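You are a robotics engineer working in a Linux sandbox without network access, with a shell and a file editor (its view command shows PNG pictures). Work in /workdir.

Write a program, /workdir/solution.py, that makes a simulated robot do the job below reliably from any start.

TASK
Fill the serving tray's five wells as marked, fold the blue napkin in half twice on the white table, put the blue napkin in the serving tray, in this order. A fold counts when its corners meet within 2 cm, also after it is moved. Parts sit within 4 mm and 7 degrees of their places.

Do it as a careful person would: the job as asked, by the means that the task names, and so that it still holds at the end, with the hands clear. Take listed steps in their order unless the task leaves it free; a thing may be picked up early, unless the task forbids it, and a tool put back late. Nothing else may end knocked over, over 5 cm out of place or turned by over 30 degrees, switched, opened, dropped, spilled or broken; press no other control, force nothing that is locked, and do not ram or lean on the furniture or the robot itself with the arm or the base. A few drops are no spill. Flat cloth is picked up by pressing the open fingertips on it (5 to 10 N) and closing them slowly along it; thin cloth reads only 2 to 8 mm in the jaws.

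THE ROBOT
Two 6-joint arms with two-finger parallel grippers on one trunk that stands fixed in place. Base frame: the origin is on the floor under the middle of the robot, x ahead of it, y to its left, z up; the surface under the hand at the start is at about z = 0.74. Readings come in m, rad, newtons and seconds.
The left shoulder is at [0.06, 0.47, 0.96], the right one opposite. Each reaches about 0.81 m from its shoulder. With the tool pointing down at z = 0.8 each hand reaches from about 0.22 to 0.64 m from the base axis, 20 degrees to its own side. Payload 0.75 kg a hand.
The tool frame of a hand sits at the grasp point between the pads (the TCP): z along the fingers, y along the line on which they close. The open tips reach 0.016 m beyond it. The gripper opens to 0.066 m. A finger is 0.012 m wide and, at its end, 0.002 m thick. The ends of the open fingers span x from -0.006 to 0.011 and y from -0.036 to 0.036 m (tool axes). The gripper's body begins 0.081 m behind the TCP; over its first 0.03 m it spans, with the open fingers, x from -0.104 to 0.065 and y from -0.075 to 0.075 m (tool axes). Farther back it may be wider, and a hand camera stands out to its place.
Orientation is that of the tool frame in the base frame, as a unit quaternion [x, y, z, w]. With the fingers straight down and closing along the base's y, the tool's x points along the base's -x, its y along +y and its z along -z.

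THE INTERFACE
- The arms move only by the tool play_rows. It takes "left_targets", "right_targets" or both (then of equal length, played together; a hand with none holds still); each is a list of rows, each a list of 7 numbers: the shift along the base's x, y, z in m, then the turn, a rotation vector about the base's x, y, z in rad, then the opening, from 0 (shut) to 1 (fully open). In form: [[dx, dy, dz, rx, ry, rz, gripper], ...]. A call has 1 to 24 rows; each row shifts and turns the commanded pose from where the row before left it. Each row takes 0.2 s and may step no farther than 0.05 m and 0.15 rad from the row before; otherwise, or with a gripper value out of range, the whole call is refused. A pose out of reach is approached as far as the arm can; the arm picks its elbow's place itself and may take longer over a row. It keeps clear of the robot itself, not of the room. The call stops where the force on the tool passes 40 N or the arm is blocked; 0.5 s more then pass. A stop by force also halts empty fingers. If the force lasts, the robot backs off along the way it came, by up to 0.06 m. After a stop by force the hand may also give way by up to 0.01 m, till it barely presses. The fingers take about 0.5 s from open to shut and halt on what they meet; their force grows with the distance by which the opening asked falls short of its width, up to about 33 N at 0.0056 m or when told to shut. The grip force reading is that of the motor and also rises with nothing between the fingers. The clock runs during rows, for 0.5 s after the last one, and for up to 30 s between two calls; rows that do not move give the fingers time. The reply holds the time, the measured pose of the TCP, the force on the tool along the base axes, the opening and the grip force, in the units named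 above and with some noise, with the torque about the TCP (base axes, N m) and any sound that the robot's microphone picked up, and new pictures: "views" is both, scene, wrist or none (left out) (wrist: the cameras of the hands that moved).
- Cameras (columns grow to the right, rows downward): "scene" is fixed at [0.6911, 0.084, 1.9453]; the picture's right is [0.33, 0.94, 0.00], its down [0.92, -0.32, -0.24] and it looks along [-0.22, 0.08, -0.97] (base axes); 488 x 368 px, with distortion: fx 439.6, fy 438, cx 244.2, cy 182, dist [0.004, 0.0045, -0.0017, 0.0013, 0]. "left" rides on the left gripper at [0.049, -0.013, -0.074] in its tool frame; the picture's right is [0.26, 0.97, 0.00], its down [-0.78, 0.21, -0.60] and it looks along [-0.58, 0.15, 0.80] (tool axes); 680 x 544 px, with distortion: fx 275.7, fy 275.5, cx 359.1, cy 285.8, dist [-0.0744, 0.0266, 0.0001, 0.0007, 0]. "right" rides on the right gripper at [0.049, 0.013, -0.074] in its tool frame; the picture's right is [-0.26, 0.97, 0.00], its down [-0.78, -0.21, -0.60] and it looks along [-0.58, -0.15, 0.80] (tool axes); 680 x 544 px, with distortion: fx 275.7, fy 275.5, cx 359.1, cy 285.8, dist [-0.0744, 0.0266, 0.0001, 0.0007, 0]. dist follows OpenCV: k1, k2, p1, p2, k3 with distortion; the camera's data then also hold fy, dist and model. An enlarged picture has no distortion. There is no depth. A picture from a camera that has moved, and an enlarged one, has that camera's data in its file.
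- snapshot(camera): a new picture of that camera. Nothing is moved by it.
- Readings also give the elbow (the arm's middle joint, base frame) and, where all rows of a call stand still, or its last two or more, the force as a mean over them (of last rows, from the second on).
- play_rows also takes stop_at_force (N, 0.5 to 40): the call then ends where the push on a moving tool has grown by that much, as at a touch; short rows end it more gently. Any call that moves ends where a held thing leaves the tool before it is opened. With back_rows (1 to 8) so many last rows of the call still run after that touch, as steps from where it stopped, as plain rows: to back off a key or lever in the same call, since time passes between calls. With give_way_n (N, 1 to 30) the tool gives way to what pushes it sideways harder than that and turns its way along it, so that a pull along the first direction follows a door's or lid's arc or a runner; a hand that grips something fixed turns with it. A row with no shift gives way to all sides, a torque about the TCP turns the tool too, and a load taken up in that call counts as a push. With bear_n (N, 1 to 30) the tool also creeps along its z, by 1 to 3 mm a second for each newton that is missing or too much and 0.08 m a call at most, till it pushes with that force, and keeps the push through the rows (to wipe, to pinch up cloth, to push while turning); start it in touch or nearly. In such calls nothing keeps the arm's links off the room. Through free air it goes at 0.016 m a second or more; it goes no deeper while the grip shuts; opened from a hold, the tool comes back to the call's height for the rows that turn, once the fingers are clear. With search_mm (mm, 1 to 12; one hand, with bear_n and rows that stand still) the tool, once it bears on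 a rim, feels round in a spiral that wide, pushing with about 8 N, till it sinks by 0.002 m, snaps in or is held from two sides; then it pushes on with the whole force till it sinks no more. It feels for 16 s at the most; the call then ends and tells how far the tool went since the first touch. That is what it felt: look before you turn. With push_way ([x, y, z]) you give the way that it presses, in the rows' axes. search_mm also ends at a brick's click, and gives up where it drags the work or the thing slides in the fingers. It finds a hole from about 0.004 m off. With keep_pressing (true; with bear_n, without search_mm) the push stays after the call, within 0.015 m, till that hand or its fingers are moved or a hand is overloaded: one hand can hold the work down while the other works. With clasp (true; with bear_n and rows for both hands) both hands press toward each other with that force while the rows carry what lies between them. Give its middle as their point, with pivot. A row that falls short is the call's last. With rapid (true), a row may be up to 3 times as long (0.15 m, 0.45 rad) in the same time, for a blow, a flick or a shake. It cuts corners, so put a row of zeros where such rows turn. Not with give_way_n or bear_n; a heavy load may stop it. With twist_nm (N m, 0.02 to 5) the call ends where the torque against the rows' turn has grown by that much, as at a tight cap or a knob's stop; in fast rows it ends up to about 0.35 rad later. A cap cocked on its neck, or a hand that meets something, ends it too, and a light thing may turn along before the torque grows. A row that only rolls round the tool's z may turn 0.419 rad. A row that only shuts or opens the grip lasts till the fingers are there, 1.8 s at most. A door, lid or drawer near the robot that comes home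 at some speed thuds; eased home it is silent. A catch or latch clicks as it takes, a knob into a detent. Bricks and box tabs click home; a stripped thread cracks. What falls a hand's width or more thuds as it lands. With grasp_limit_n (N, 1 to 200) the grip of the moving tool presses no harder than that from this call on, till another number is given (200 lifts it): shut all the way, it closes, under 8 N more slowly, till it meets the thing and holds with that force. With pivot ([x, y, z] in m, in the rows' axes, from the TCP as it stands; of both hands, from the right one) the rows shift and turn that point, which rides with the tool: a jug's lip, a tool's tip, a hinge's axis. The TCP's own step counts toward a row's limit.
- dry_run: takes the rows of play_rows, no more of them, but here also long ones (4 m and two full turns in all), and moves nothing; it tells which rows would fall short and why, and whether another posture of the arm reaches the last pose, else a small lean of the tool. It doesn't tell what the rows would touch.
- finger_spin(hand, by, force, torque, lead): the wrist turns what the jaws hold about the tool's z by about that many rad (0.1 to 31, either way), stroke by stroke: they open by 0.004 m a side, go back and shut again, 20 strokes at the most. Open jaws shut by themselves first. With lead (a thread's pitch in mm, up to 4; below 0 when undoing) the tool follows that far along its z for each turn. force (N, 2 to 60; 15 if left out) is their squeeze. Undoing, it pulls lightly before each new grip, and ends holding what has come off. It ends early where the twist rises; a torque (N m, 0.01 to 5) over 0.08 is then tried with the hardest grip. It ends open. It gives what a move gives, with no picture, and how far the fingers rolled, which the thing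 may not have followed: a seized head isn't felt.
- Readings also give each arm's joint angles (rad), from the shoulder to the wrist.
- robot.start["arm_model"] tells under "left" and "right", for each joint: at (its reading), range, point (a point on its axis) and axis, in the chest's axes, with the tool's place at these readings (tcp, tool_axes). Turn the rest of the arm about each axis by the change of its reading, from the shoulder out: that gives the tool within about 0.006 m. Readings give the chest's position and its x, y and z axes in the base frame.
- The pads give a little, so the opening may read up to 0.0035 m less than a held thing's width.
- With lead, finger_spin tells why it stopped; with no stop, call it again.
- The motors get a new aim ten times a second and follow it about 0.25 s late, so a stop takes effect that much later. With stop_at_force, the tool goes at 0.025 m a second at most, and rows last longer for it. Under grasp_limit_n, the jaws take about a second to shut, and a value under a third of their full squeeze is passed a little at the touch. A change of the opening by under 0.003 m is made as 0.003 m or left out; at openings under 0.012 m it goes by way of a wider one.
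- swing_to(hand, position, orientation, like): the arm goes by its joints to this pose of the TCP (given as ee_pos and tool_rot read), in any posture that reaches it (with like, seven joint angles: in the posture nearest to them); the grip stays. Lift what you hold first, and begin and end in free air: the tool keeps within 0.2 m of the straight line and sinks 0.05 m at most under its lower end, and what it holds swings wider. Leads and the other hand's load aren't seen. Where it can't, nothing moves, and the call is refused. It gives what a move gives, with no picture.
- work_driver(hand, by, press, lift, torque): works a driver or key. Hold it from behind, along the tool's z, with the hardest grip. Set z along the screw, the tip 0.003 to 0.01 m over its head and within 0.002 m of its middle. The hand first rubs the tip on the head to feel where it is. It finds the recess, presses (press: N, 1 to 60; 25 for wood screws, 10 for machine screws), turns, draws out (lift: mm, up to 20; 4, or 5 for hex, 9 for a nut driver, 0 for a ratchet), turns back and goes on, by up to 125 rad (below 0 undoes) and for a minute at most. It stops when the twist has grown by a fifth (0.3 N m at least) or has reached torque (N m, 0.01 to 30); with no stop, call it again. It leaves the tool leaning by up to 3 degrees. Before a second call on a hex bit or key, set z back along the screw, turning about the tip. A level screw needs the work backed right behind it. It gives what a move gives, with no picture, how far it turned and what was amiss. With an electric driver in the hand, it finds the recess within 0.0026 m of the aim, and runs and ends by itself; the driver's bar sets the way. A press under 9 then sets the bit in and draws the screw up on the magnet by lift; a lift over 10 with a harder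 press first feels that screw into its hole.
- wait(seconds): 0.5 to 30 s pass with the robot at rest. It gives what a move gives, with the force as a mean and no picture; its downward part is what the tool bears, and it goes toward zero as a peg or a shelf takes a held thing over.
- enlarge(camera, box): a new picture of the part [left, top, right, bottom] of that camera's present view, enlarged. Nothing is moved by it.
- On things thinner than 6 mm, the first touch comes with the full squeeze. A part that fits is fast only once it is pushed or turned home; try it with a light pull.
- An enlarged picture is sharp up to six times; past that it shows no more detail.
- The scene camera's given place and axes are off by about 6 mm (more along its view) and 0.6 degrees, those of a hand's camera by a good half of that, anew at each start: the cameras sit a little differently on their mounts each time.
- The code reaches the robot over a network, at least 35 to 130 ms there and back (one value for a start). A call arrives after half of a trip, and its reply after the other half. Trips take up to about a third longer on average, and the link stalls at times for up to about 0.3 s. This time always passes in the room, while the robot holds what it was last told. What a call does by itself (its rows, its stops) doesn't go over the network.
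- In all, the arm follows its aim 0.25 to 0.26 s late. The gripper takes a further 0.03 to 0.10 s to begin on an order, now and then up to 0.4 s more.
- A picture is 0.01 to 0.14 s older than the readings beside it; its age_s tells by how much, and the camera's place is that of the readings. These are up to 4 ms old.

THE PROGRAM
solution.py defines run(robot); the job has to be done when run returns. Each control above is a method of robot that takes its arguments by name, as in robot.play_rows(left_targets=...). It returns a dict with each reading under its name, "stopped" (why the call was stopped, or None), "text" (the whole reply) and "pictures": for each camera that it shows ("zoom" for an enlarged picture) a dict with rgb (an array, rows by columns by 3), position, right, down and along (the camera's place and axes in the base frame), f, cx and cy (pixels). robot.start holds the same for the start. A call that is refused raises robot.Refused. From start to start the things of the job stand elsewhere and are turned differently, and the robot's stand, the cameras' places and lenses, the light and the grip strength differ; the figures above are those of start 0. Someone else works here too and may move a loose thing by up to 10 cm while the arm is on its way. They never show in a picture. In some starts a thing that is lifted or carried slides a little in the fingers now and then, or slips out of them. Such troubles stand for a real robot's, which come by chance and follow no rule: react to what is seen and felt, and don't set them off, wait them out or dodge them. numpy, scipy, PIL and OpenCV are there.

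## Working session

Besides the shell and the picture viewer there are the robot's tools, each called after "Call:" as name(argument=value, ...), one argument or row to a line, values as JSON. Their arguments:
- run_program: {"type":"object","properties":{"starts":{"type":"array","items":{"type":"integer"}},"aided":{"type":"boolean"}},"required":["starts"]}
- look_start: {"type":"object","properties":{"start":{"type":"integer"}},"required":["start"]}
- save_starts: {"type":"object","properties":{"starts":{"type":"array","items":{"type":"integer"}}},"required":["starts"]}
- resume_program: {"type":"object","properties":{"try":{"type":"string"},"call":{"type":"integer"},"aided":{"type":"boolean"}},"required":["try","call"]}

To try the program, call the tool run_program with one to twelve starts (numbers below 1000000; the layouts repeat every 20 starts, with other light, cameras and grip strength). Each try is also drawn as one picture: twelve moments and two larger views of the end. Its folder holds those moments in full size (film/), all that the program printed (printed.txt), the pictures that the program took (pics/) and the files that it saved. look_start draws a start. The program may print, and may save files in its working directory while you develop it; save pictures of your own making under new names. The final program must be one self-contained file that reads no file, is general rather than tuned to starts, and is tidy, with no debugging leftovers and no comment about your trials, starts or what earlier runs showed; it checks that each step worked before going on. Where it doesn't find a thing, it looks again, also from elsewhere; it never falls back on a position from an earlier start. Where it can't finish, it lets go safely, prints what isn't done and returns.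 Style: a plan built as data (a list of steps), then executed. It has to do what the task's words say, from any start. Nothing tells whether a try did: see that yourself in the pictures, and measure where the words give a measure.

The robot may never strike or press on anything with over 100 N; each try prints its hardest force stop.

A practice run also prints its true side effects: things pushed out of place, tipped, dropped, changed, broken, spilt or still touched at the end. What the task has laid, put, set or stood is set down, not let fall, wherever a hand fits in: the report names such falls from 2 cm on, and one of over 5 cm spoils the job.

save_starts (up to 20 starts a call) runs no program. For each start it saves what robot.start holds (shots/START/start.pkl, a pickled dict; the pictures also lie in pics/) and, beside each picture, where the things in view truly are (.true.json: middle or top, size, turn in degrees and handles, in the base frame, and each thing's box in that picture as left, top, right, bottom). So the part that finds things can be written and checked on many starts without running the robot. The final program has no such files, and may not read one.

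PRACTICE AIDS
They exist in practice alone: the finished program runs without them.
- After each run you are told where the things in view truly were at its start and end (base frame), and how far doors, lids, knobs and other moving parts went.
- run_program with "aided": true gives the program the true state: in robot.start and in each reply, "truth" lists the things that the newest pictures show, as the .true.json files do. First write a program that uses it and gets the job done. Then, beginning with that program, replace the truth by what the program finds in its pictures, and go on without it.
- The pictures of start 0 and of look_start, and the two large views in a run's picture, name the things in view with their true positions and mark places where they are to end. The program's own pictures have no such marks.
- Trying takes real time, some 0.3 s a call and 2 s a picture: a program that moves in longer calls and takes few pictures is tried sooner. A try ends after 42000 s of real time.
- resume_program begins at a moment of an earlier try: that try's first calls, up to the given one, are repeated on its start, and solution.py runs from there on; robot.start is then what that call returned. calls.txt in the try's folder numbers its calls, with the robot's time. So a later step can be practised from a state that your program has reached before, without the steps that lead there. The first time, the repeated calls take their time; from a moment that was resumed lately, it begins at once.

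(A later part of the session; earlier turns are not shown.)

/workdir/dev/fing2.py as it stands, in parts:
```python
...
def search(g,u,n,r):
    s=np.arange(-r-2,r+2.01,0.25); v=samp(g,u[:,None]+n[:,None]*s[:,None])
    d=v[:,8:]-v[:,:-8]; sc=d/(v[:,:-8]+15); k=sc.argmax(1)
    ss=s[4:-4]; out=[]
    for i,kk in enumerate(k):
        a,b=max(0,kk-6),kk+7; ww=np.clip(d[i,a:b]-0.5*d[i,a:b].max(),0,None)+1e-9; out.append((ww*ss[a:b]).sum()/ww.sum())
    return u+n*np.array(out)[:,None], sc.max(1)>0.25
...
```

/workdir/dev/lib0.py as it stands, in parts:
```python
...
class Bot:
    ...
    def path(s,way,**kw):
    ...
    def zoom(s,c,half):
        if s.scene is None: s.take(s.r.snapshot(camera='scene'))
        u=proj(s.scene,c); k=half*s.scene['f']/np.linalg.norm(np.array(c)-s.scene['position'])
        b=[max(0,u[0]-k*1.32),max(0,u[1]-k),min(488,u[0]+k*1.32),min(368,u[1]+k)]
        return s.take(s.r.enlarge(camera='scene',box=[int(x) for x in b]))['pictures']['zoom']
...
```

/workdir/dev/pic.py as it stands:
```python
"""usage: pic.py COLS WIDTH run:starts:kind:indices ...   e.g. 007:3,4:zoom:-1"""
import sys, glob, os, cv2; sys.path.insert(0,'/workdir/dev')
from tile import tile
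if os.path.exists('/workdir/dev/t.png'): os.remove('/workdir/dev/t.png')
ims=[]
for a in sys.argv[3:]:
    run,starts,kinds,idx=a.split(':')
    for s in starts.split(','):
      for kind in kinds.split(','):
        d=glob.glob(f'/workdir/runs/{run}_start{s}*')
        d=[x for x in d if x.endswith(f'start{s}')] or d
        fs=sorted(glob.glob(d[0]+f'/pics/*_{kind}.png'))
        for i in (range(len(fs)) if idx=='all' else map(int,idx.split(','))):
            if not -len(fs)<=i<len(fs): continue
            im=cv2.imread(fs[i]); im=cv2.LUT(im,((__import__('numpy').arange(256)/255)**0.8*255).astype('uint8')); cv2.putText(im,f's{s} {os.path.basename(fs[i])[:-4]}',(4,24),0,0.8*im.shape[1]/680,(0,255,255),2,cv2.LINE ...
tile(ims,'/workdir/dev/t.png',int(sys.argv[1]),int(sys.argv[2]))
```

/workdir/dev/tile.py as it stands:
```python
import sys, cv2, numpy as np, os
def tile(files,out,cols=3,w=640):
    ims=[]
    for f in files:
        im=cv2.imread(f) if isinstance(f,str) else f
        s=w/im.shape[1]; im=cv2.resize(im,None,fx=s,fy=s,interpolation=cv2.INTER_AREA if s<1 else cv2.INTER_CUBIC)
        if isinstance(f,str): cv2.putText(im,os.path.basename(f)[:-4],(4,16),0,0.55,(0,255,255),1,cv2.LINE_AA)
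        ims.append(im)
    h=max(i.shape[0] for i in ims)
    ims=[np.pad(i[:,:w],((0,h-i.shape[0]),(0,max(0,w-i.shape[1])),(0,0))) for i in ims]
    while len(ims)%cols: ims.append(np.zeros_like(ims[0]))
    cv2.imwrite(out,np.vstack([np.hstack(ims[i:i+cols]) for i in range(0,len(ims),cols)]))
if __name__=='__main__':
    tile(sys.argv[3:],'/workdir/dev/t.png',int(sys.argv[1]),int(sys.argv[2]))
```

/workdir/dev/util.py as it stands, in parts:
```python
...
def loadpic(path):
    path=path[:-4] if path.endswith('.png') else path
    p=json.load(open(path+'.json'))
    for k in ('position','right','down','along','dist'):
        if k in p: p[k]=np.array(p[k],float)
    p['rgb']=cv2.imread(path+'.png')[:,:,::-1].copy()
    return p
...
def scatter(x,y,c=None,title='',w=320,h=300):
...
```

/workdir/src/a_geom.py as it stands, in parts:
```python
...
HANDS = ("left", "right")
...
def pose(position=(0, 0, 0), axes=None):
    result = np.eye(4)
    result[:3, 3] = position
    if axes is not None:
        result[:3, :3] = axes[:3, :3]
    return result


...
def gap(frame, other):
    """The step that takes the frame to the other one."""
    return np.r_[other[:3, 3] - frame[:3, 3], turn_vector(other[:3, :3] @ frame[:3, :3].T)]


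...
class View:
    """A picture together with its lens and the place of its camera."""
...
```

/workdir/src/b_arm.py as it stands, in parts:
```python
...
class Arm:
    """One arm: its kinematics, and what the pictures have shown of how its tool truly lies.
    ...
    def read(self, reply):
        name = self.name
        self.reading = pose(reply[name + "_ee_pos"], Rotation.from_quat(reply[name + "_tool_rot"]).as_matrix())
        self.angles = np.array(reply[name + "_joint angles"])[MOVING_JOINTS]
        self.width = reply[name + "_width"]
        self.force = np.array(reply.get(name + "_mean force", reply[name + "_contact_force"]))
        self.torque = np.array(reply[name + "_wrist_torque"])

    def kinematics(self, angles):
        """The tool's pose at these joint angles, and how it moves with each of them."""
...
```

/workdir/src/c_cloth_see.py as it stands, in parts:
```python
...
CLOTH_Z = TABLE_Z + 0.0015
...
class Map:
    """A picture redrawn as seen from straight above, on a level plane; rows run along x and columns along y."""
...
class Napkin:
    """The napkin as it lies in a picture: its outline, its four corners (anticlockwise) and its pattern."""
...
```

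View /workdir/dev/t.png

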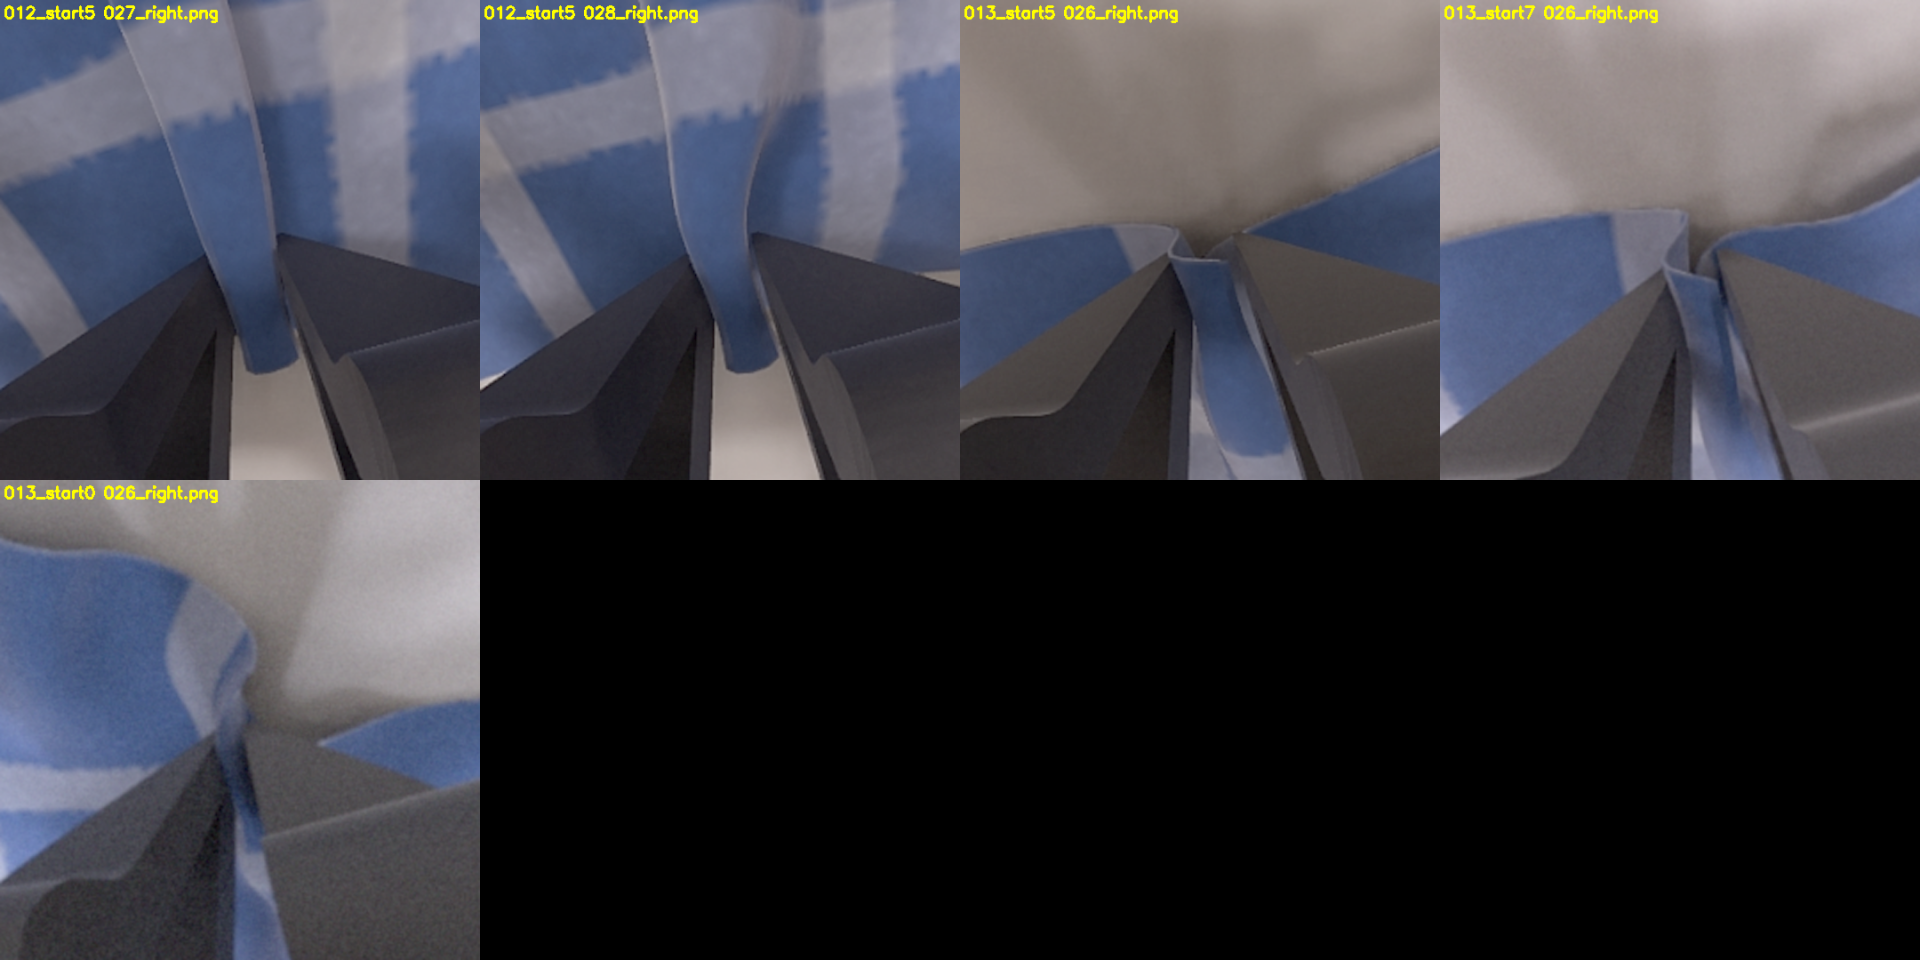

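```bash
cd /workdir; cat dev/util.py; python3 - <<'E'
import sys; sys.path.insert(0,'dev')
exec(open('src/a_geom.py').read()); exec(open('src/b_arm.py').read()); exec(open('src/c_cloth_see.py').read())
from util import loadpic
import glob
ims=[]
for f in sorted(glob.glob('runs/013_start0/pics/*zoom.png')):
    v=View(loadpic(f)); n=Napkin(v)
    m=Map(v,n.middle-0.22,n.middle+0.22,CLOTH_Z,0.0005)
    im=m.rgb[::-1,::-1,::-1].astype(np.uint8).copy(); ims.append(im[:879,:879])
    print(f,v.size,n.corners)
cv2.imwrite('dev/t.png',np.hstack(ims))
E
```

```text
import json, pickle, numpy as np, cv2
np.set_printoptions(precision=4,suppress=True,linewidth=200)
def loadpic(path):
    path=path[:-4] if path.endswith('.png') else path
    p=json.load(open(path+'.json'))
    for k in ('position','right','down','along','dist'):
        if k in p: p[k]=np.array(p[k],float)
    p['rgb']=cv2.imread(path+'.png')[:,:,::-1].copy()
    return p
def start(s): return pickle.load(open(f'/workdir/shots/{s}/start.pkl','rb'))
def truth(s):
    T={}
    for t in json.load(open(f'/workdir/shots/{s}/pics/000_scene.true.json'))['things']: T.setdefault(t['name'],t)
    return T
def proj(p,X):
    X=np.asarray(X,float); d=X-p['position']
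    z=d@p['along']; x=d@p['right']/z; y=d@p['down']/z
    if 'dist' in p:
        k1,k2,p1,p2,k3=p['dist']; r=x*x+y*y; g=1+r*(k1+r*(k2+r*k3))
        x,y=x*g+2*p1*x*y+p2*(r+2*x*x), y*g+p1*(r+2*y*y)+2*p2*x*y
    return np.stack([p['f']*x+p['cx'],p.get('fy',p['f'])*y+p['cy']],-1)
def ortho(p,c,yaw,z,xr,yr,res):
    a=np.radians(yaw); u=np.arange(xr[0],xr[1],res); v=np.arange(yr[1],yr[0],-res)
    U,V=np.meshgrid(u,v)
    X=np.stack([c[0]+U*np.cos(a)-V*np.sin(a),c[1]+U*np.sin(a)+V*np.cos(a),U*0+z],-1)
    m=proj(p,X).astype(np.float32)
    return cv2.remap(p['rgb'],m[...,0],m[...,1],cv2.INTER_CUBIC)
def scatter(x,y,c=None,title='',w=320,h=300):
    im=np.full((h,w,3),255,np.uint8);x=np.array(x);y=np.array(y)
    fx=lambda v:int(30+(v-x.min())/(np.ptp(x)+1e-12)*(w-40));fy=lambda v:int(h-25-(v-y.min())/(np.ptp(y)+1e-12)*(h-50))
    cv2.line(im,(fx(0),0),(fx(0),h),(200,200,200));cv2.line(im,(0,fy(0)),(w,fy(0)),(200,200,200))
    pal=[(255,0,0),(0,0,255),(0,160,0),(200,0,200),(0,160,200),(100,100,100),(0,0,0)]
    for i in range(len(x)): cv2.circle(im,(fx(x[i]),fy(y[i])),2,pal[int(c[i])%7] if c is not None else pal[0],-1)
    cv2.putText(im,f'{title} y[{y.min():.3g},{y.max():.3g}]',(2,12),0,0.42,(0,0,0));cv2.putText(im,f'x[{x.min():.3g},{x.max():.3g}]',(2,h-5),0,0.42,(0,0,0))
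    return im
runs/013_start0/pics/002_zoom.png [488 372] [[ 0.25   -0.206   0.7415]
 [ 0.61   -0.216   0.7415]
 [ 0.612   0.147   0.7415]
 [ 0.253   0.144   0.7415]]
runs/013_start0/pics/020_zoom.png [488 372] [[ 0.277  -0.212   0.7415]
 [ 0.45   -0.225   0.7415]
 [ 0.471   0.133   0.7415]
 [ 0.297   0.143   0.7415]]
```

View /workdir/dev/t.png

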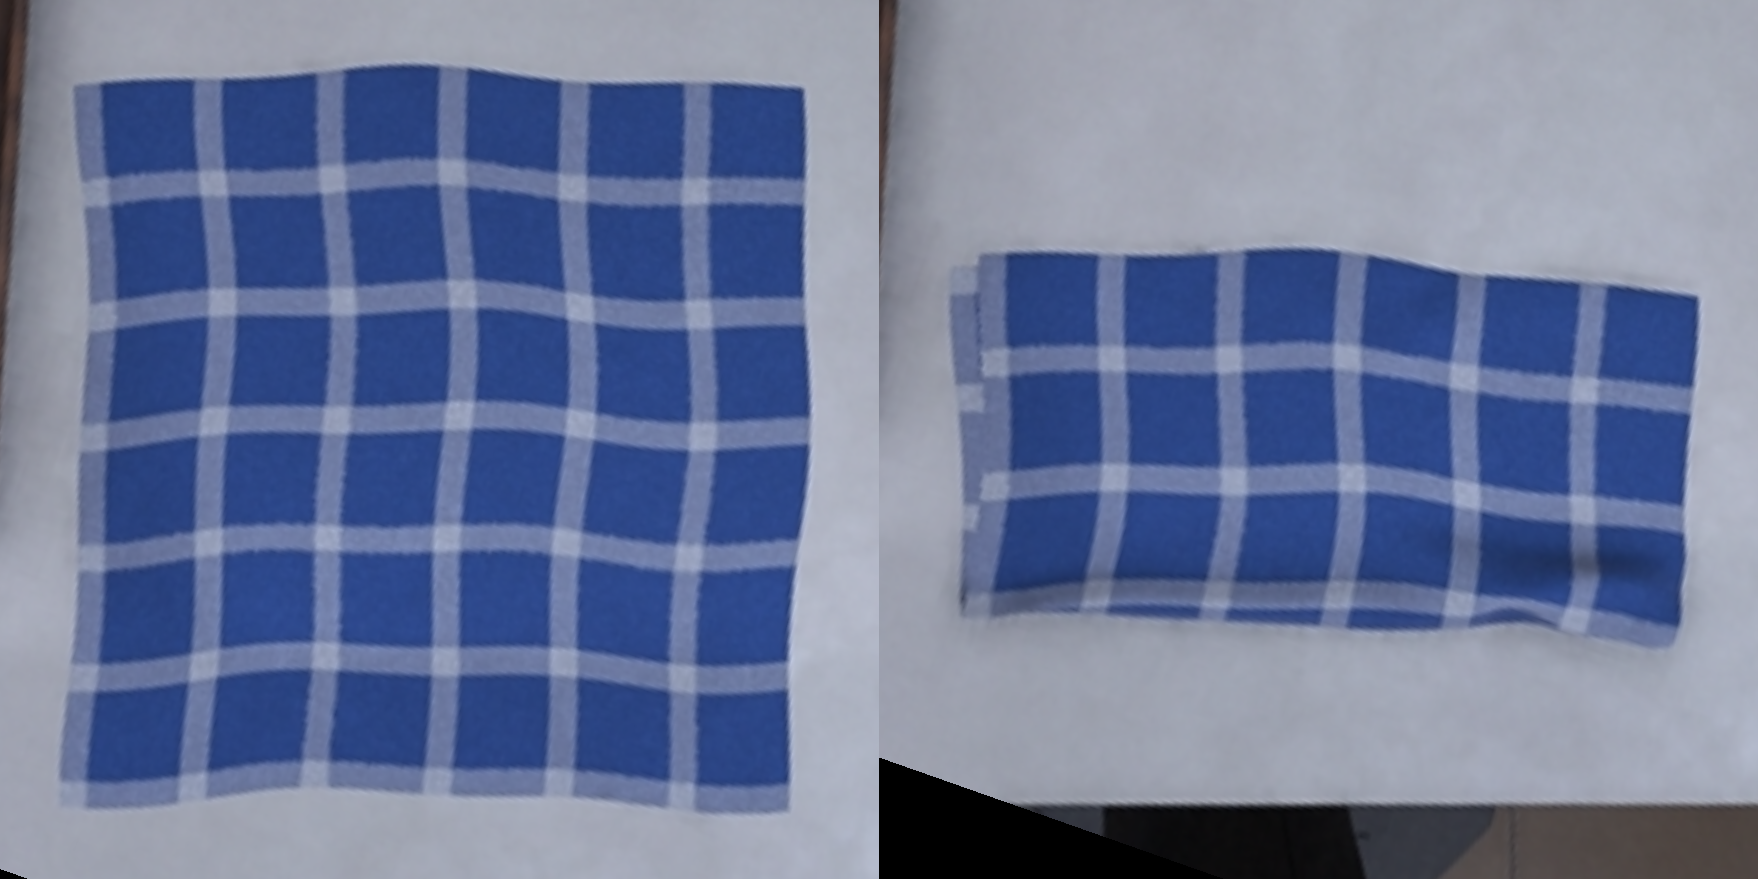

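```bash
cd /workdir; python3 - <<'E'
import re,glob,ast,numpy as np
np.set_printoptions(precision=1,suppress=True,linewidth=200)
for run in ('008','012','013'):
  for d in sorted(glob.glob(f'runs/{run}_start*'),key=lambda d:int(d.split('start')[1])):
    try: L=open(d+'/log.txt').read().split('\n')
    except: L=open(d+'/printed.txt').read().split('\n')
    s=int(d.split('start')[1])
    f=[l for l in L if 'NAPKIN fold1' in l or 'NAPKIN folded' in l or 'NAPKIN laid' in l]
    if not f: continue
    c=np.array(ast.literal_eval(re.search(r'(\[\[.*?\]\])',f[0]).group(1)),float)
    u=(c[0]-c[1]);u/=np.linalg.norm(u); v=np.cross(u,[0,0,1])
    pr=[re.sub(r'\s+',' ',l) for l in L if 'pressed' in l][:2]; cl=[l.split('WIDTH')[-1] for l in L if 'closed' in l][:2]
    print(run,s,(0,2,-2)[s%3] if run=='013' else '', 'left lat,along',np.array([(c[3]-c[0])@u,(c[3]-c[0])@v]),'right',np.array([(c[2]-c[1])@u,(c[2]-c[1])@v]),[p.split('[')[1][:-2] for p in pr],cl)
E
```

```text
008 0  left lat,along [-15.    2.3] right [-4.9  3.1] [' 1.8 -2.6 1. ', '2.2 2. 1.6'] [' 1.9', ' 1.9']
008 1  left lat,along [-8.   3.9] right [-10.    4.9] [' 1.5 -4.3 2.3', '3.8 1.8 1. '] [' 2.2', ' 2.2']
008 2  left lat,along [-8.   3.1] right [-9.   3.1] [' 2.1 -1.6 1.7', '2.9 0.5 1.5'] [' 1.8', ' 2.4']
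008 3  left lat,along [-11.   4.] right [-11.  -2.] [' 2.2 -2.6 -0. ', '2.5 1.3 0.1'] [' 2.5', ' 2.3']
008 5  left lat,along [-12.    1.9] right [-10.   -0.1] [' 2.2 -0.3 1.3', '2.7 1.9 0.7'] [' 4.6', ' 3.4']
008 6  left lat,along [-8.   0.1] right [-8.  -0.9] [' 1.5 -1.7 2. ', '-0.7 1.2 2.2'] [' 1.7', ' 2.6']
008 7  left lat,along [-8.  -2.1] right [-9.  -0.1] [' 2.5 -0.4 0.9', '2.7 1.6 1.6'] [' 2.8', ' 1.6']
008 8  left lat,along [-8.  3.] right [-7.  3.] [' 0.3 -0.3 0.4', ' 0.1 -1.6 0.7'] [' 1.9', ' 1.9']
008 9  left lat,along [-7.  1.] right [-7.  2.] [' 1.4 -2.8 0.6', ' 1. 1.4 -0.1'] [' 3.4', ' 2.8']
008 10  left lat,along [-9.   0.1] right [-7.   2.1] [' 2.6 -2.4 2.4', '3.4 2. 2.2'] [' 4.8', ' 3.7']
008 11  left lat,along [  1.7 -28. ] right [3.  1.1] [' 0.9 -1.3 -1. ', '-1. 1.8 -1.7'] [' 2.6', ' 1.8']
012 0  left lat,along [-8.  3.] right [-8.  3.] [' 1.7 -1.8 1.1', '1.5 1.4 1.5'] [' 2.3', ' 2.3']
012 1  left lat,along [-8.  3.] right [-9.  2.] [' 3.2 -2.5 2.8', '2.7 1.6 1.1'] [' 1.8', ' 3.6']
012 2  left lat,along [-9.   0.9] right [-11.   -2.1] [' 0.6 -1.3 1.6', '2.3 0.4 1.6'] [' 2.4', ' 2.4']
012 3  left lat,along [-8.  1.] right [-8.  2.] [' 2.2 -1.9 0.3', '1.2 0.7 0.2'] [' 2.3', ' 2.3']
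012 4  left lat,along [-8.  0.] right [-8.  3.] [' 1.3 -0.8 0.9', ' 0.7 -1. 1.2'] [' 1.7', ' 2.2']
012 5  left lat,along [-8.   3.9] right [-8.   2.9] ['0.8 0.4 1.3', '1.7 1.1 0.8'] [' 2.3', ' 2.3']
012 6  left lat,along [-8.  -1.8] right [-4.9  3.1] [' 0.3 -1.5 1.8', '-0.4 0.7 2. '] [' 2.4', ' 1.9']
012 7  left lat,along [-9.1  4.8] right [-10.    1.8] [' 1. -2. 1.4', '2.1 1. 1.7'] [' 1.6', ' 1.6']
012 8  left lat,along [-9.   2.9] right [-9.   1.9] [' 0.4 -0.6 0.5', ' 1.8 -0.3 0.6'] [' 3.0', ' 3.0']
012 9  left lat,along [-9.9  4.2] right [-24.7  13.5] [' 2. -1.6 0.7', '1.7 1.6 0.2'] [' 2.5', ' 2.8']
012 10  left lat,along [-14.    4.9] right [-8. -2.] [' 1.8 -0.4 2.6', '-0.1 -0. 2.3'] [' 2.0', ' 2.0']
012 11  left lat,along [-10.   2.] right [-9. -2.] [' 1.1 -1.1 -1. ', '-0.8 0.5 -1.5'] [' 1.8', ' 2.2']
013 0 0 left lat,along [-14.6   6.9] right [-8.8  4.5] [' 1.5 -1.8 1. ', '2.2 0.9 1.5'] [' 1.9', ' 2.3']
013 1 2 left lat,along [-9.1  4.8] right [-10.1   2.8] [' 1.9 -2.4 2.5', '3. 2. 1.1'] [' 1.8', ' 2.4']
013 2 -2 left lat,along [-10.    3.9] right [-11.    0.9] [' 0.7 -0.2 1.6', '2.8 0.9 1.5'] [' 2.4', ' 2.4']
013 3 0 left lat,along [-11.1   3.8] right [-9.  -1.1] [' 1.5 -1.6 0.1', '2.2 1.1 0.3'] [' 2.3', ' 2.3']
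013 4 2 left lat,along [-10.    3.9] right [-9.   1.9] [' 0.7 -1.3 1.1', '2.3 0.2 1.1'] [' 1.7', ' 1.7']
013 5 -2 left lat,along [-9.  4.] right [-9.  5.] [' 1.9 -0.1 1.2', '2.1 1.3 0.7'] [' 2.3', ' 2.3']
013 7 2 left lat,along [-10.    2.9] right [-9.   0.9] [' 2.1 -0.5 1.1', '2.9 0.8 1.4'] [' 2.4', ' 2.4']
013 8 -2 left lat,along [-13.9   5.3] right [-27.7  12.6] ['-0.3 -1.1 0.5', '2.1 0. 0.6'] [' 2.4', ' 4.3']
013 9 0 left lat,along [-8.   1.9] right [-9.   1.9] [' 1.4 -1.4 1. ', ' 1.7 1.4 -0. '] [' 1.9', ' 3.1']
013 10 2 left lat,along [-9.  6.] right [-8.  3.] [' 2.8 -1.8 2.8', '1.4 0.3 2.4'] [' 2.0', ' 2.0']
013 11 -2 left lat,along [-9.   2.1] right [-9.   1.1] [' 1.5 -1.3 -1. ', ' 0.1 0.9 -1.5'] [' 1.8', ' 2.2']
```

```bash
cd /workdir; grep -v settle runs/013_start8/log.txt | cut -c1-200 | sed -n 8,24p; grep -v settle runs/012_start9/log.txt | cut -c1-200 | sed -n 9,25p; python3 dev/pic.py 5 384 013:8:right:3,5,6,7 013:8:zoom:1 012:9:right:3,5,6,7 012:9:zoom:1 013:0:right:3,5,6,7 013:0:zoom:1
```

```text
[5] t=11.6 (61) | l [431.3  74.2 769.5] F[-9.3 10.7  2.3] T[  0.  14. -11.] w48.1 | r [ 390.5 -241.1  767.6] F[-6.4 -4.2  1.4] T[-3. 11.  4.] w48.1 
[6] t=13.2 (68) | l [432.2  75.6 769.7] F[-8.8 11.1  2.8] T[-4.  4. -9.] w48.1 | r [ 392.3 -242.7  768.7] F[-5.6 -3.7  3.5] T[-4. 14.  9.] w48.1 
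[7] t=16.5 (130) | l [434.7  72.2 758. ] F[-5.7  6.9  6. ] T[11.  8. -2.] w44.8 | r [ 395.7 -241.2  758.1] F[-5.2 -4.2  5.9] T[ 2. -4.  3.] w47.3 
    pressed left [-0.3 -1.1  0.5] [-0.2 -0.3 -0. ]
    pressed right [2.1 0.  0.6] [-0.4  0.1  0. ]
[8] t=26.3 (405) | l [435.3  70.1 757.9] F[ 2.4 -2.7  7.1] T[12.  3. -1.] w2.4 | r [ 396.7 -239.6  758.2] F[-2.2 -2.1  9. ] T[-8.  0. -3.] w4.3 
    closed left [ 0.3 -3.3  0.4] [-0.5 -0.6 -0. ] WIDTH 2.4
    closed right [3.1 1.6 0.7] [-0.1  0.  -0.1] WIDTH 4.3
[9] t=27.5 (443) | l [428.9  75.3 774.8] F[ 1.7 -2.3 -4.8] T[ -3. -12.  -3.] w2.4 | r [ 391.  -242.8  783.8] F[ 0.1 -0.6 -4.4] T[  8. -13.   5.] w1.9 
[10] t=31.5 (535) | l [524.5 120.2 943.8] F[-7.7  5.6 -1.1] T[ 9.  1. 12.] w2.4 | r [ 522.2 -188.4  930.6] F[-12.5  -6.7  -2.1] T[  7.  -9. -12.] w1.9 
    NAPKIN hanging [[545, 162, 765], [530, -200, 746], [534, -211, 749], [561, 147, 768]] 0.939 0.12 d03 d12 d01 d23 d02 d13 22 12 363 360 374 349
[11] t=35.4 (632) | l [308.7 123.1 781.9] F[ 5.5 -7.5 -3.7] T[10.  9.  1.] w2.4 | r [ 311.5 -193.   774.6] F[ 4.9  5.4 -4.2] T[-11.   4.   1.] w1.9 
[12] t=36.3 (657) | l [308.7 120.9 780.9] F[ 1.2 -1.3  2.6] T[ 17.   2. -10.] w2.4 | r [ 305.6 -193.3  772.8] F[ 1.7  3.5 -3.2] T[ -2.  -2. -11.] w1.9 
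    NAPKIN laid [[473, 159, 741], [465, -189, 740], [477, -217, 741], [478, 145, 742]] 0.776 0.51 d03 d12 d01 d23 d02 d13 15 30 348 362 376 334
[13] t=37.3 (681) | l [308.6 120.5 780.8] F[ 0.9 -0.8  3.2] T[11. -1. -6.] w14.3 | r [ 305.8 -193.4  773. ] F[ 2.5  2.3 -1.9] T[10.  3.  7.] w13.8 
[14] t=39.7 (718) | l [282.  127.3 844.1] F[-2.2 -0.2 -3.9] T[ -3. -10.   6.] w14.3 | r [ 283.2 -195.6  851.7] F[-1.   0.4 -5.3] T[ 4. -9. -8.] w13.8 
[15] t=42.8 (730) | l [233.3 555.7 998.3] F[-3.8 -2.4 -3.4] T[ 7. -7. 13.] w14.3 | r [ 238.7 -496.6  998.9] F[-0.3  1.7 -3.9] T[ -6. -11.  -9.] w13.8 
[5] t=12.0 (58) | l [470.1  49.  769.3] F[-7.8  8.6  2.4] T[ 2.  9. -6.] w46.5 | r [ 441.7 -270.9  768.1] F[-6.5 -2.7  2.8] T[ 4. 10.  4.] w48.0 
[6] t=13.6 (65) | r [ 442.4 -270.3  769.2] F[-6.1 -4.2  3. ] T[-1.  7.  2.] w48.0 
[7] t=16.6 (136) | l [472.4  46.3 758.5] F[-7.7  8.2  5.8] T[ 3. 11. -2.] w46.5 | r [ 446.1 -267.7  757.7] F[-4.8 -3.2  5.5] T[2. 8. 7.] w45.0 
    pressed left [ 2.  -1.6  0.7] [-0.1 -0.1  0.2]
    pressed right [1.7 1.6 0.2] [-0.  -0.1  0.2]
[8] t=25.7 (467) | l [472.   44.4 758.3] F[-1.1  0.8  8. ] T[8. 9. 0.] w2.5 | r [ 446.9 -266.9  757.6] F[-3.1 -2.3  8.2] T[ -1.   6. -10.] w2.8 
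    closed left [ 1.6 -3.5  0.6] [-0.1 -0.3  0. ] WIDTH 2.5
    closed right [2.5 2.4 0.1] [-0.1 -0.4 -0.1] WIDTH 2.8
[9] t=27.4 (519) | l [464.8  49.2 773.8] F[ 0.5 -1.3 -5.3] T[ -5.  -8. -16.] w2.2 | r [ 439.4 -269.3  782.8] F[ 0.   1.1 -4.7] T[-1. -9. -8.] w1.9 
[10] t=31.4 (623) | l [533.6 104.2 933.2] F[ 2.9 -2.5 -1.4] T[-1.  9.  9.] w2.2 | r [ 536.4 -206.2  932.4] F[-12.5  -6.7  -2.4] T[-5. -9. -6.] w1.9 
    NAPKIN hanging [[529, 142, 752], [528, -220, 751], [536, -231, 753], [538, 132, 754]] 0.929 0.11 d03 d12 d01 d23 d02 d13 14 14 362 363 373 352
[11] t=35.2 (741) | l [322.6 109.8 784.2] F[ 4.3 -7.3 -5.7] T[ 7.  3. -4.] w2.2 | r [ 322.7 -209.9  775.6] F[ 4.8  5.1 -3.8] T[-8.  8. -3.] w1.9 
[12] t=36.2 (772) | l [317.4 106.3 782.2] F[ 0.8 -0.6  3.1] T[13. -2. -3.] w2.2 | r [ 316.7 -208.   773.4] F[ 1.7  2.2 -2.9] T[ 7. -5.  0.] w1.9 
    NAPKIN laid [[476, 146, 741], [469, -202, 741], [482, -227, 741], [480, 136, 741]] 0.777 0.52 d03 d12 d01 d23 d02 d13 11 28 348 363 373 338
[13] t=37.2 (803) | l [317.2 106.4 781.6] F[ 0.7 -0.6  2.6] T[ 0. -5. -9.] w14.3 | r [ 315.9 -207.8  773.4] F[ 2.9  2.2 -2.1] T[9. 0. 3.] w13.9 
[14] t=39.7 (838) | l [293.2 113.7 843.5] F[ 0.1 -0.4 -4.6] T[ 1. -6. 11.] w14.3 | r [ 295.2 -209.2  851.5] F[-1.4  0.8 -4.4] T[-2. -8. -5.] w13.9 
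[15] t=43.2 (856) | l [235.1 554.9 997.9] F[-3.5 -2.7 -3.2] T[ 9. -4.  8.] w14.3 | r [ 239.  -494.2 1000.1] F[ 0.6 -0.4 -3.4] T[ 2. -9.  4.] w13.9 
```

View /workdir/dev/t.png

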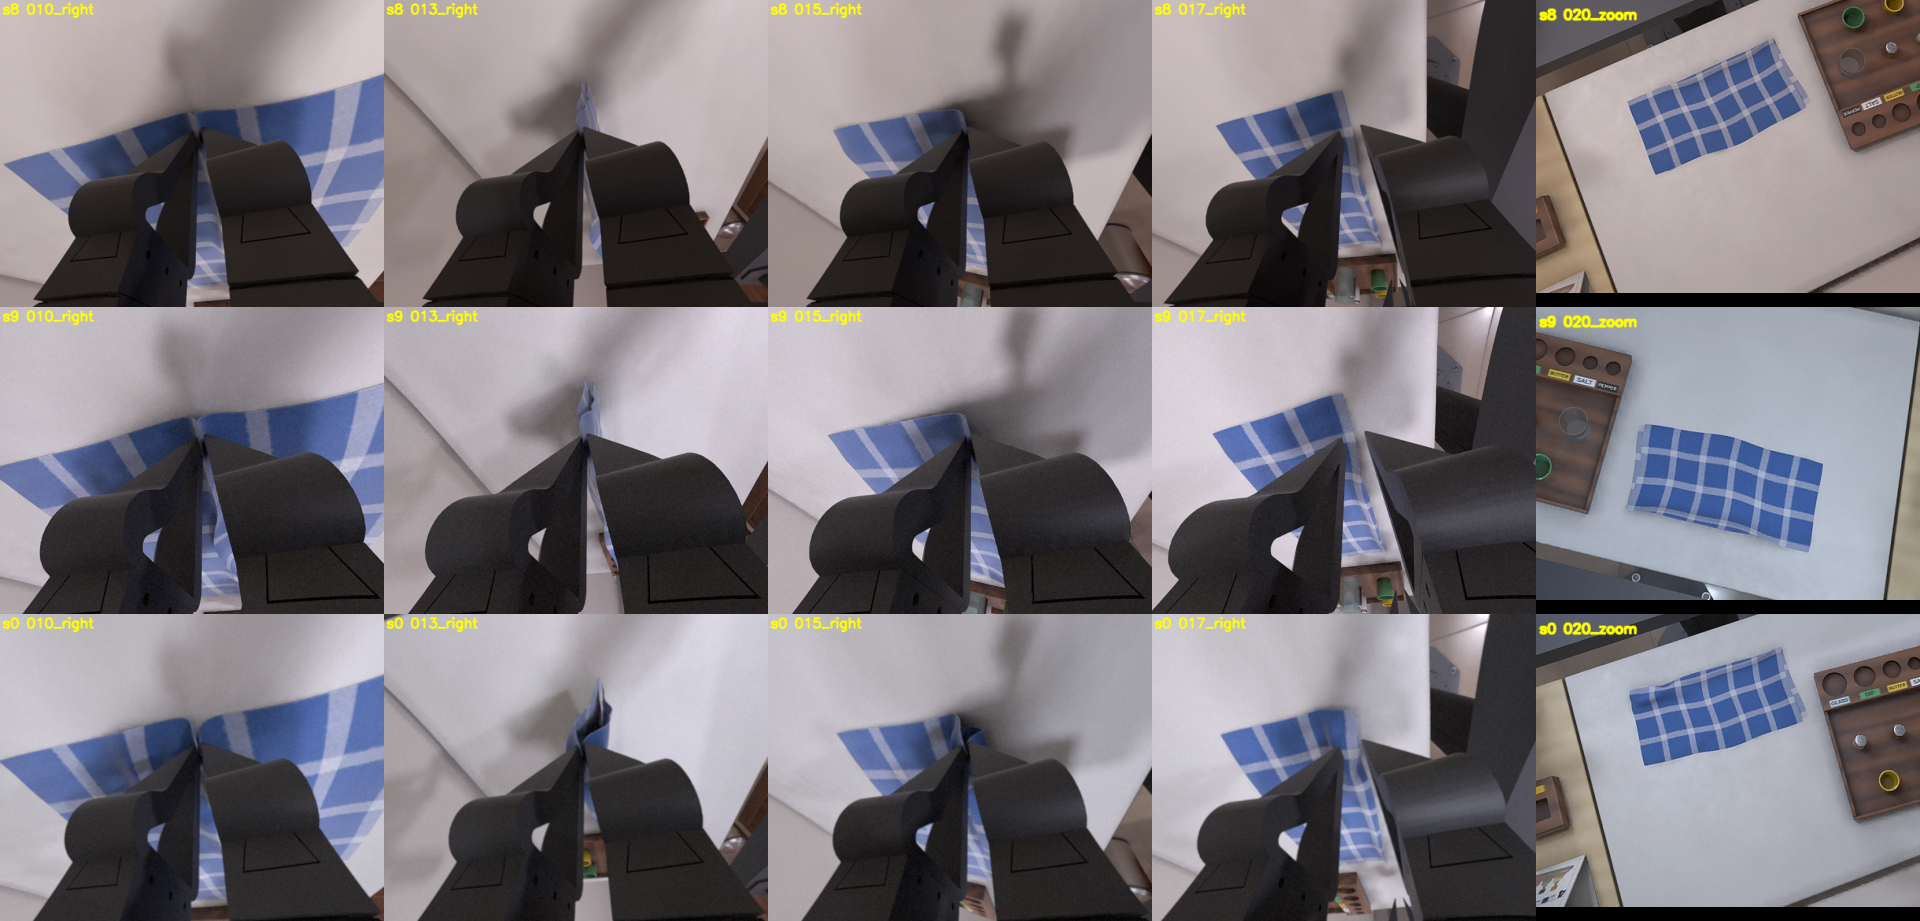

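```bash
cd /workdir; cat dev/fric.py; ls -la runs/*/log.pkl; python3 - <<'E'
import pickle,numpy as np
L=pickle.load(open('/workdir/runs/006_start9/log.pkl','rb'))
print(type(L),len(L)); 
for e in L[:3]:
    print(e[0], {k:(v if not isinstance(v,(list,dict)) else type(v)) for k,v in e[1].items()}, list(e[2].keys()))
print(L[2][2]['text'])
print(L[0][2]['arm_model']['left'])
E
```

```text
from traym import *
def chain(model,q):
    T=np.eye(4);A=[];Pn=[]
    for i in range(7):
        a=np.array(model['axis'][i]);p=np.array(model['point'][i])+[0,0,0.96]
        if i==2: continue
        A.append(T[:3,:3]@a);Pn.append(apply(T,p));R=turn(a*(q[i]-model['at'][i]));T=T@pose(p-R@p,R)
    return T@pose(np.array(model['tcp'])+[0,0,.96],np.array(model['tool_axes']).T),np.array(A),np.array(Pn)
R=[]
for s in (9,5,0):
    st,log=pickle.load(open(f'runs/006_start{s}/log.pkl','rb'))
    for h in HANDS:
        m=st['arm_model'][h];prev=np.array(st[h+'_joint angles'])
        for r in log:
            if 't' not in r: continue
            q=np.array(r[h+'_joint angles']);T=toolpose(r,h);F,A,Pn=chain(m,q);J=np.r_[np.cross(A,T[:3,3]-Pn).T,A.T]
            dq=np.linalg.solve(J,gap(T,pose(*r['cmd'][h])));tau=J.T@np.r_[r.get(h+'_mean force',r[h+'_contact_force']),r[h+'_wrist_torque']]
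            mv=np.delete(q-prev,2);prev=q;R.append(np.r_[s,h=='right',dq,tau,mv,np.delete(q,2)])
R=np.array(R)
c=R[:,1]+2*((R[:,0]>0)*1+(R[:,0]>5))
cv2.imwrite('dev/t.png',np.vstack([np.hstack([scatter(R[:,14+j],np.degrees(R[:,2+j]),c,'lag vs move') for j in range(6)]),np.hstack([scatter(np.degrees(R[:,2+j]),R[:,8+j],c,'tau vs lag') for j in range(6)])]))
-rw-r--r-- 1 agent agent 37187952 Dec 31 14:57 runs/006_start0/log.pkl
-rw-r--r-- 1 agent agent 37187920 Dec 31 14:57 runs/006_start5/log.pkl
-rw-r--r-- 1 agent agent 37187799 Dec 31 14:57 runs/006_start9/log.pkl
<class 'tuple'> 2Traceback (most recent call last):
  File "<stdin>", line 5, in <module>
KeyError: 0
```

```bash
cd /workdir; cat > dev/lag.py <<'E'
import sys; sys.path.insert(0,'/workdir/dev')
for f in ('a_geom','b_arm'): exec(open(f'/workdir/src/{f}.py').read())
from util import *
def note(*a): pass
np.set_printoptions(precision=2,suppress=True,linewidth=200)
R=[]
for s in (9,5,0):
    st,log=pickle.load(open(f'/workdir/runs/006_start{s}/log.pkl','rb'))
    for h in HANDS:
        a=Arm(h,st); prev=a.angles
        for r in log:
            if 't' not in r: continue
            a.read(r); J=a.kinematics(a.angles)[1]
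            dq=np.linalg.solve(J,gap(a.reading,pose(*r['cmd'][h]))); tau=J.T@np.r_[a.force,a.torque]
            R.append(np.r_[s,h=='right',dq,tau,a.angles-prev,a.angles]); prev=a.angles
R=np.array(R); print(R.shape); print(st['arm_model']['left']); print(log[3]['text'])
c=R[:,1]+2*((R[:,0]>0)*1+(R[:,0]>5))
for j in range(6):
    for k in range(6):
        m=c==k; A=np.c_[R[m,8+j],np.ones(m.sum())]; p=np.linalg.lstsq(A,np.degrees(R[m,2+j]),rcond=None)[0]
        print(j,k,p,'res',(A@p-np.degrees(R[m,2+j])).std().round(2),end=' | ')
    print()
cv2.imwrite('/workdir/dev/t.png',np.vstack([np.hstack([scatter(R[:,14+j],np.degrees(R[:,2+j]),c,'lag vs move') for j in range(6)]),np.hstack([scatter(np.degrees(R[:,2+j]),R[:,8+j],c,'tau vs lag') for j in range(6)])]))
E
python3 dev/lag.py
```

```text
(90, 26)
{'at': [0.57229, -0.03683, 0.0, 1.85075, 0.00017, 1.34931, 0.5695], 'range': [[-3.05433, 3.05433], [-1.81514, 1.22173], [0.0, 0.0], [0.03491, 3.10669], [-3.05433, 3.05433], [-1.8326, 2.19911], [-3.05433, 3.05433]], 'point': [[0.06, 0.47, -0.048], [0.06, 0.47, 0.0], [0.06, 0.47, 0.0], [0.1007, 0.4438, 0.302], [0.2639, 0.3386, 0.2539], [0.3455, 0.2861, 0.2298], [0.3436, 0.2873, 0.1251]], 'axis': [[0.0, 0.0, -1.0], [0.5415, 0.8407, 0.0], [0.0, 0.0, 0.0], [0.5415, 0.8407, 0.0], [-0.816, 0.5256, 0.2407], [0.5415, 0.8407, -0.0001], [0.0182, -0.0116, 0.9998]], 'slides': [False, False, False, False, False, False, False], 'tcp': [0.342, 0.2884, 0.0301], 'tool_axes': [[-0.9998, 0.0019, 0.0174], [0.0021, 0.9999, 0.0116], [-0.0174, 0.0116, -0.9998]]}
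t: 9.2
left_ee_pos: [0.5728, 0.3007, 0.9312]
left_tool_rot: [0.518, 0.842, -0.069, 0.137]
left_contact_force: [13.2, -3.3, -0.1]
left_mean force: [12.15, -2.93, -0.01]
left_wrist_torque: [0.07, 0.1, 0.12]
left_width: 0.0661
left_grasp_force: 0.1
left_joint angles: [0.239, 0.529, 0.0, 1.267, 0.237, 1.134, -0.941]
left_elbow: [0.257, 0.422, 1.1891]
right_ee_pos: [0.3514, -0.0705, 0.8412]
right_tool_rot: [-0.572, 0.802, 0.133, 0.113]
right_contact_force: [5.7, 7.7, -2.2]
right_mean force: [6.55, 7.11, -3.17]
right_wrist_torque: [-0.12, 0.06, -0.04]
right_width: 0.0661
right_grasp_force: 0.0
right_joint angles: [0.859, 0.476, 0.0, 1.7, 0.318, 0.703, -0.599]
right_elbow: [0.1841, -0.3261, 1.199]
left joints allow a turn about the tool's z of: [2.094, -4.014]
right joints allow a turn about the tool's z of: [3.665, -2.443]
chest position: [-0.0001, -0.0001, 0.9601]
chest axes: [[1.0, 0.0, 0.0], [0.0, 1.0, 0.0], [0.0, 0.0, 1.0]]
0 0 [0.14 0.33] res 0.23 | 0 1 [-0.26  0.47] res 0.33 | 0 2 [0.   0.47] res 0.36 | 0 3 [-0.87  0.47] res 0.3 | 0 4 [0.09 0.68] res 0.4 | 0 5 [-0.57  0.25] res 0.43 | 
1 0 [ 0.08 -0.7 ] res 0.63 | 1 1 [-0.32  0.56] res 0.93 | 1 2 [ 0.49 -0.74] res 0.68 | 1 3 [0.23 0.15] res 0.63 | 1 4 [ 0.85 -0.72] res 0.56 | 1 5 [ 0.74 -0.21] res 0.48 | 
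2 0 [-0.05  0.23] res 0.62 | 2 1 [-0.11  0.15] res 1.67 | 2 2 [-0.27  0.02] res 0.17 | 2 3 [-0.22 -0.17] res 0.86 | 2 4 [-0.16  0.18] res 0.43 | 2 5 [-0.18 -0.21] res 0.83 | 
3 0 [-1.2  -0.82] res 0.34 | 3 1 [-0.   -0.92] res 0.7 | 3 2 [-0.46 -0.62] res 0.49 | 3 3 [-0.83 -1.03] res 0.68 | 3 4 [ 0.31 -0.73] res 0.6 | 3 5 [-1.51 -0.83] res 0.74 | 
4 0 [-0.15 -0.9 ] res 0.66 | 4 1 [-0.01 -1.03] res 1.59 | 4 2 [ 0.17 -0.32] res 0.35 | 4 3 [ 0.14 -0.97] res 1.0 | 4 4 [-0.08 -0.5 ] res 0.36 | 4 5 [ 0.11 -0.64] res 1.05 | 
5 0 [0.06 0.29] res 0.38 | 5 1 [-3.97  0.69] res 0.76 | 5 2 [-1.    0.65] res 0.45 | 5 3 [-2.21  0.92] res 0.76 | 5 4 [-2.33  0.91] res 0.56 | 5 5 [-0.01  0.67] res 0.76 | 
```

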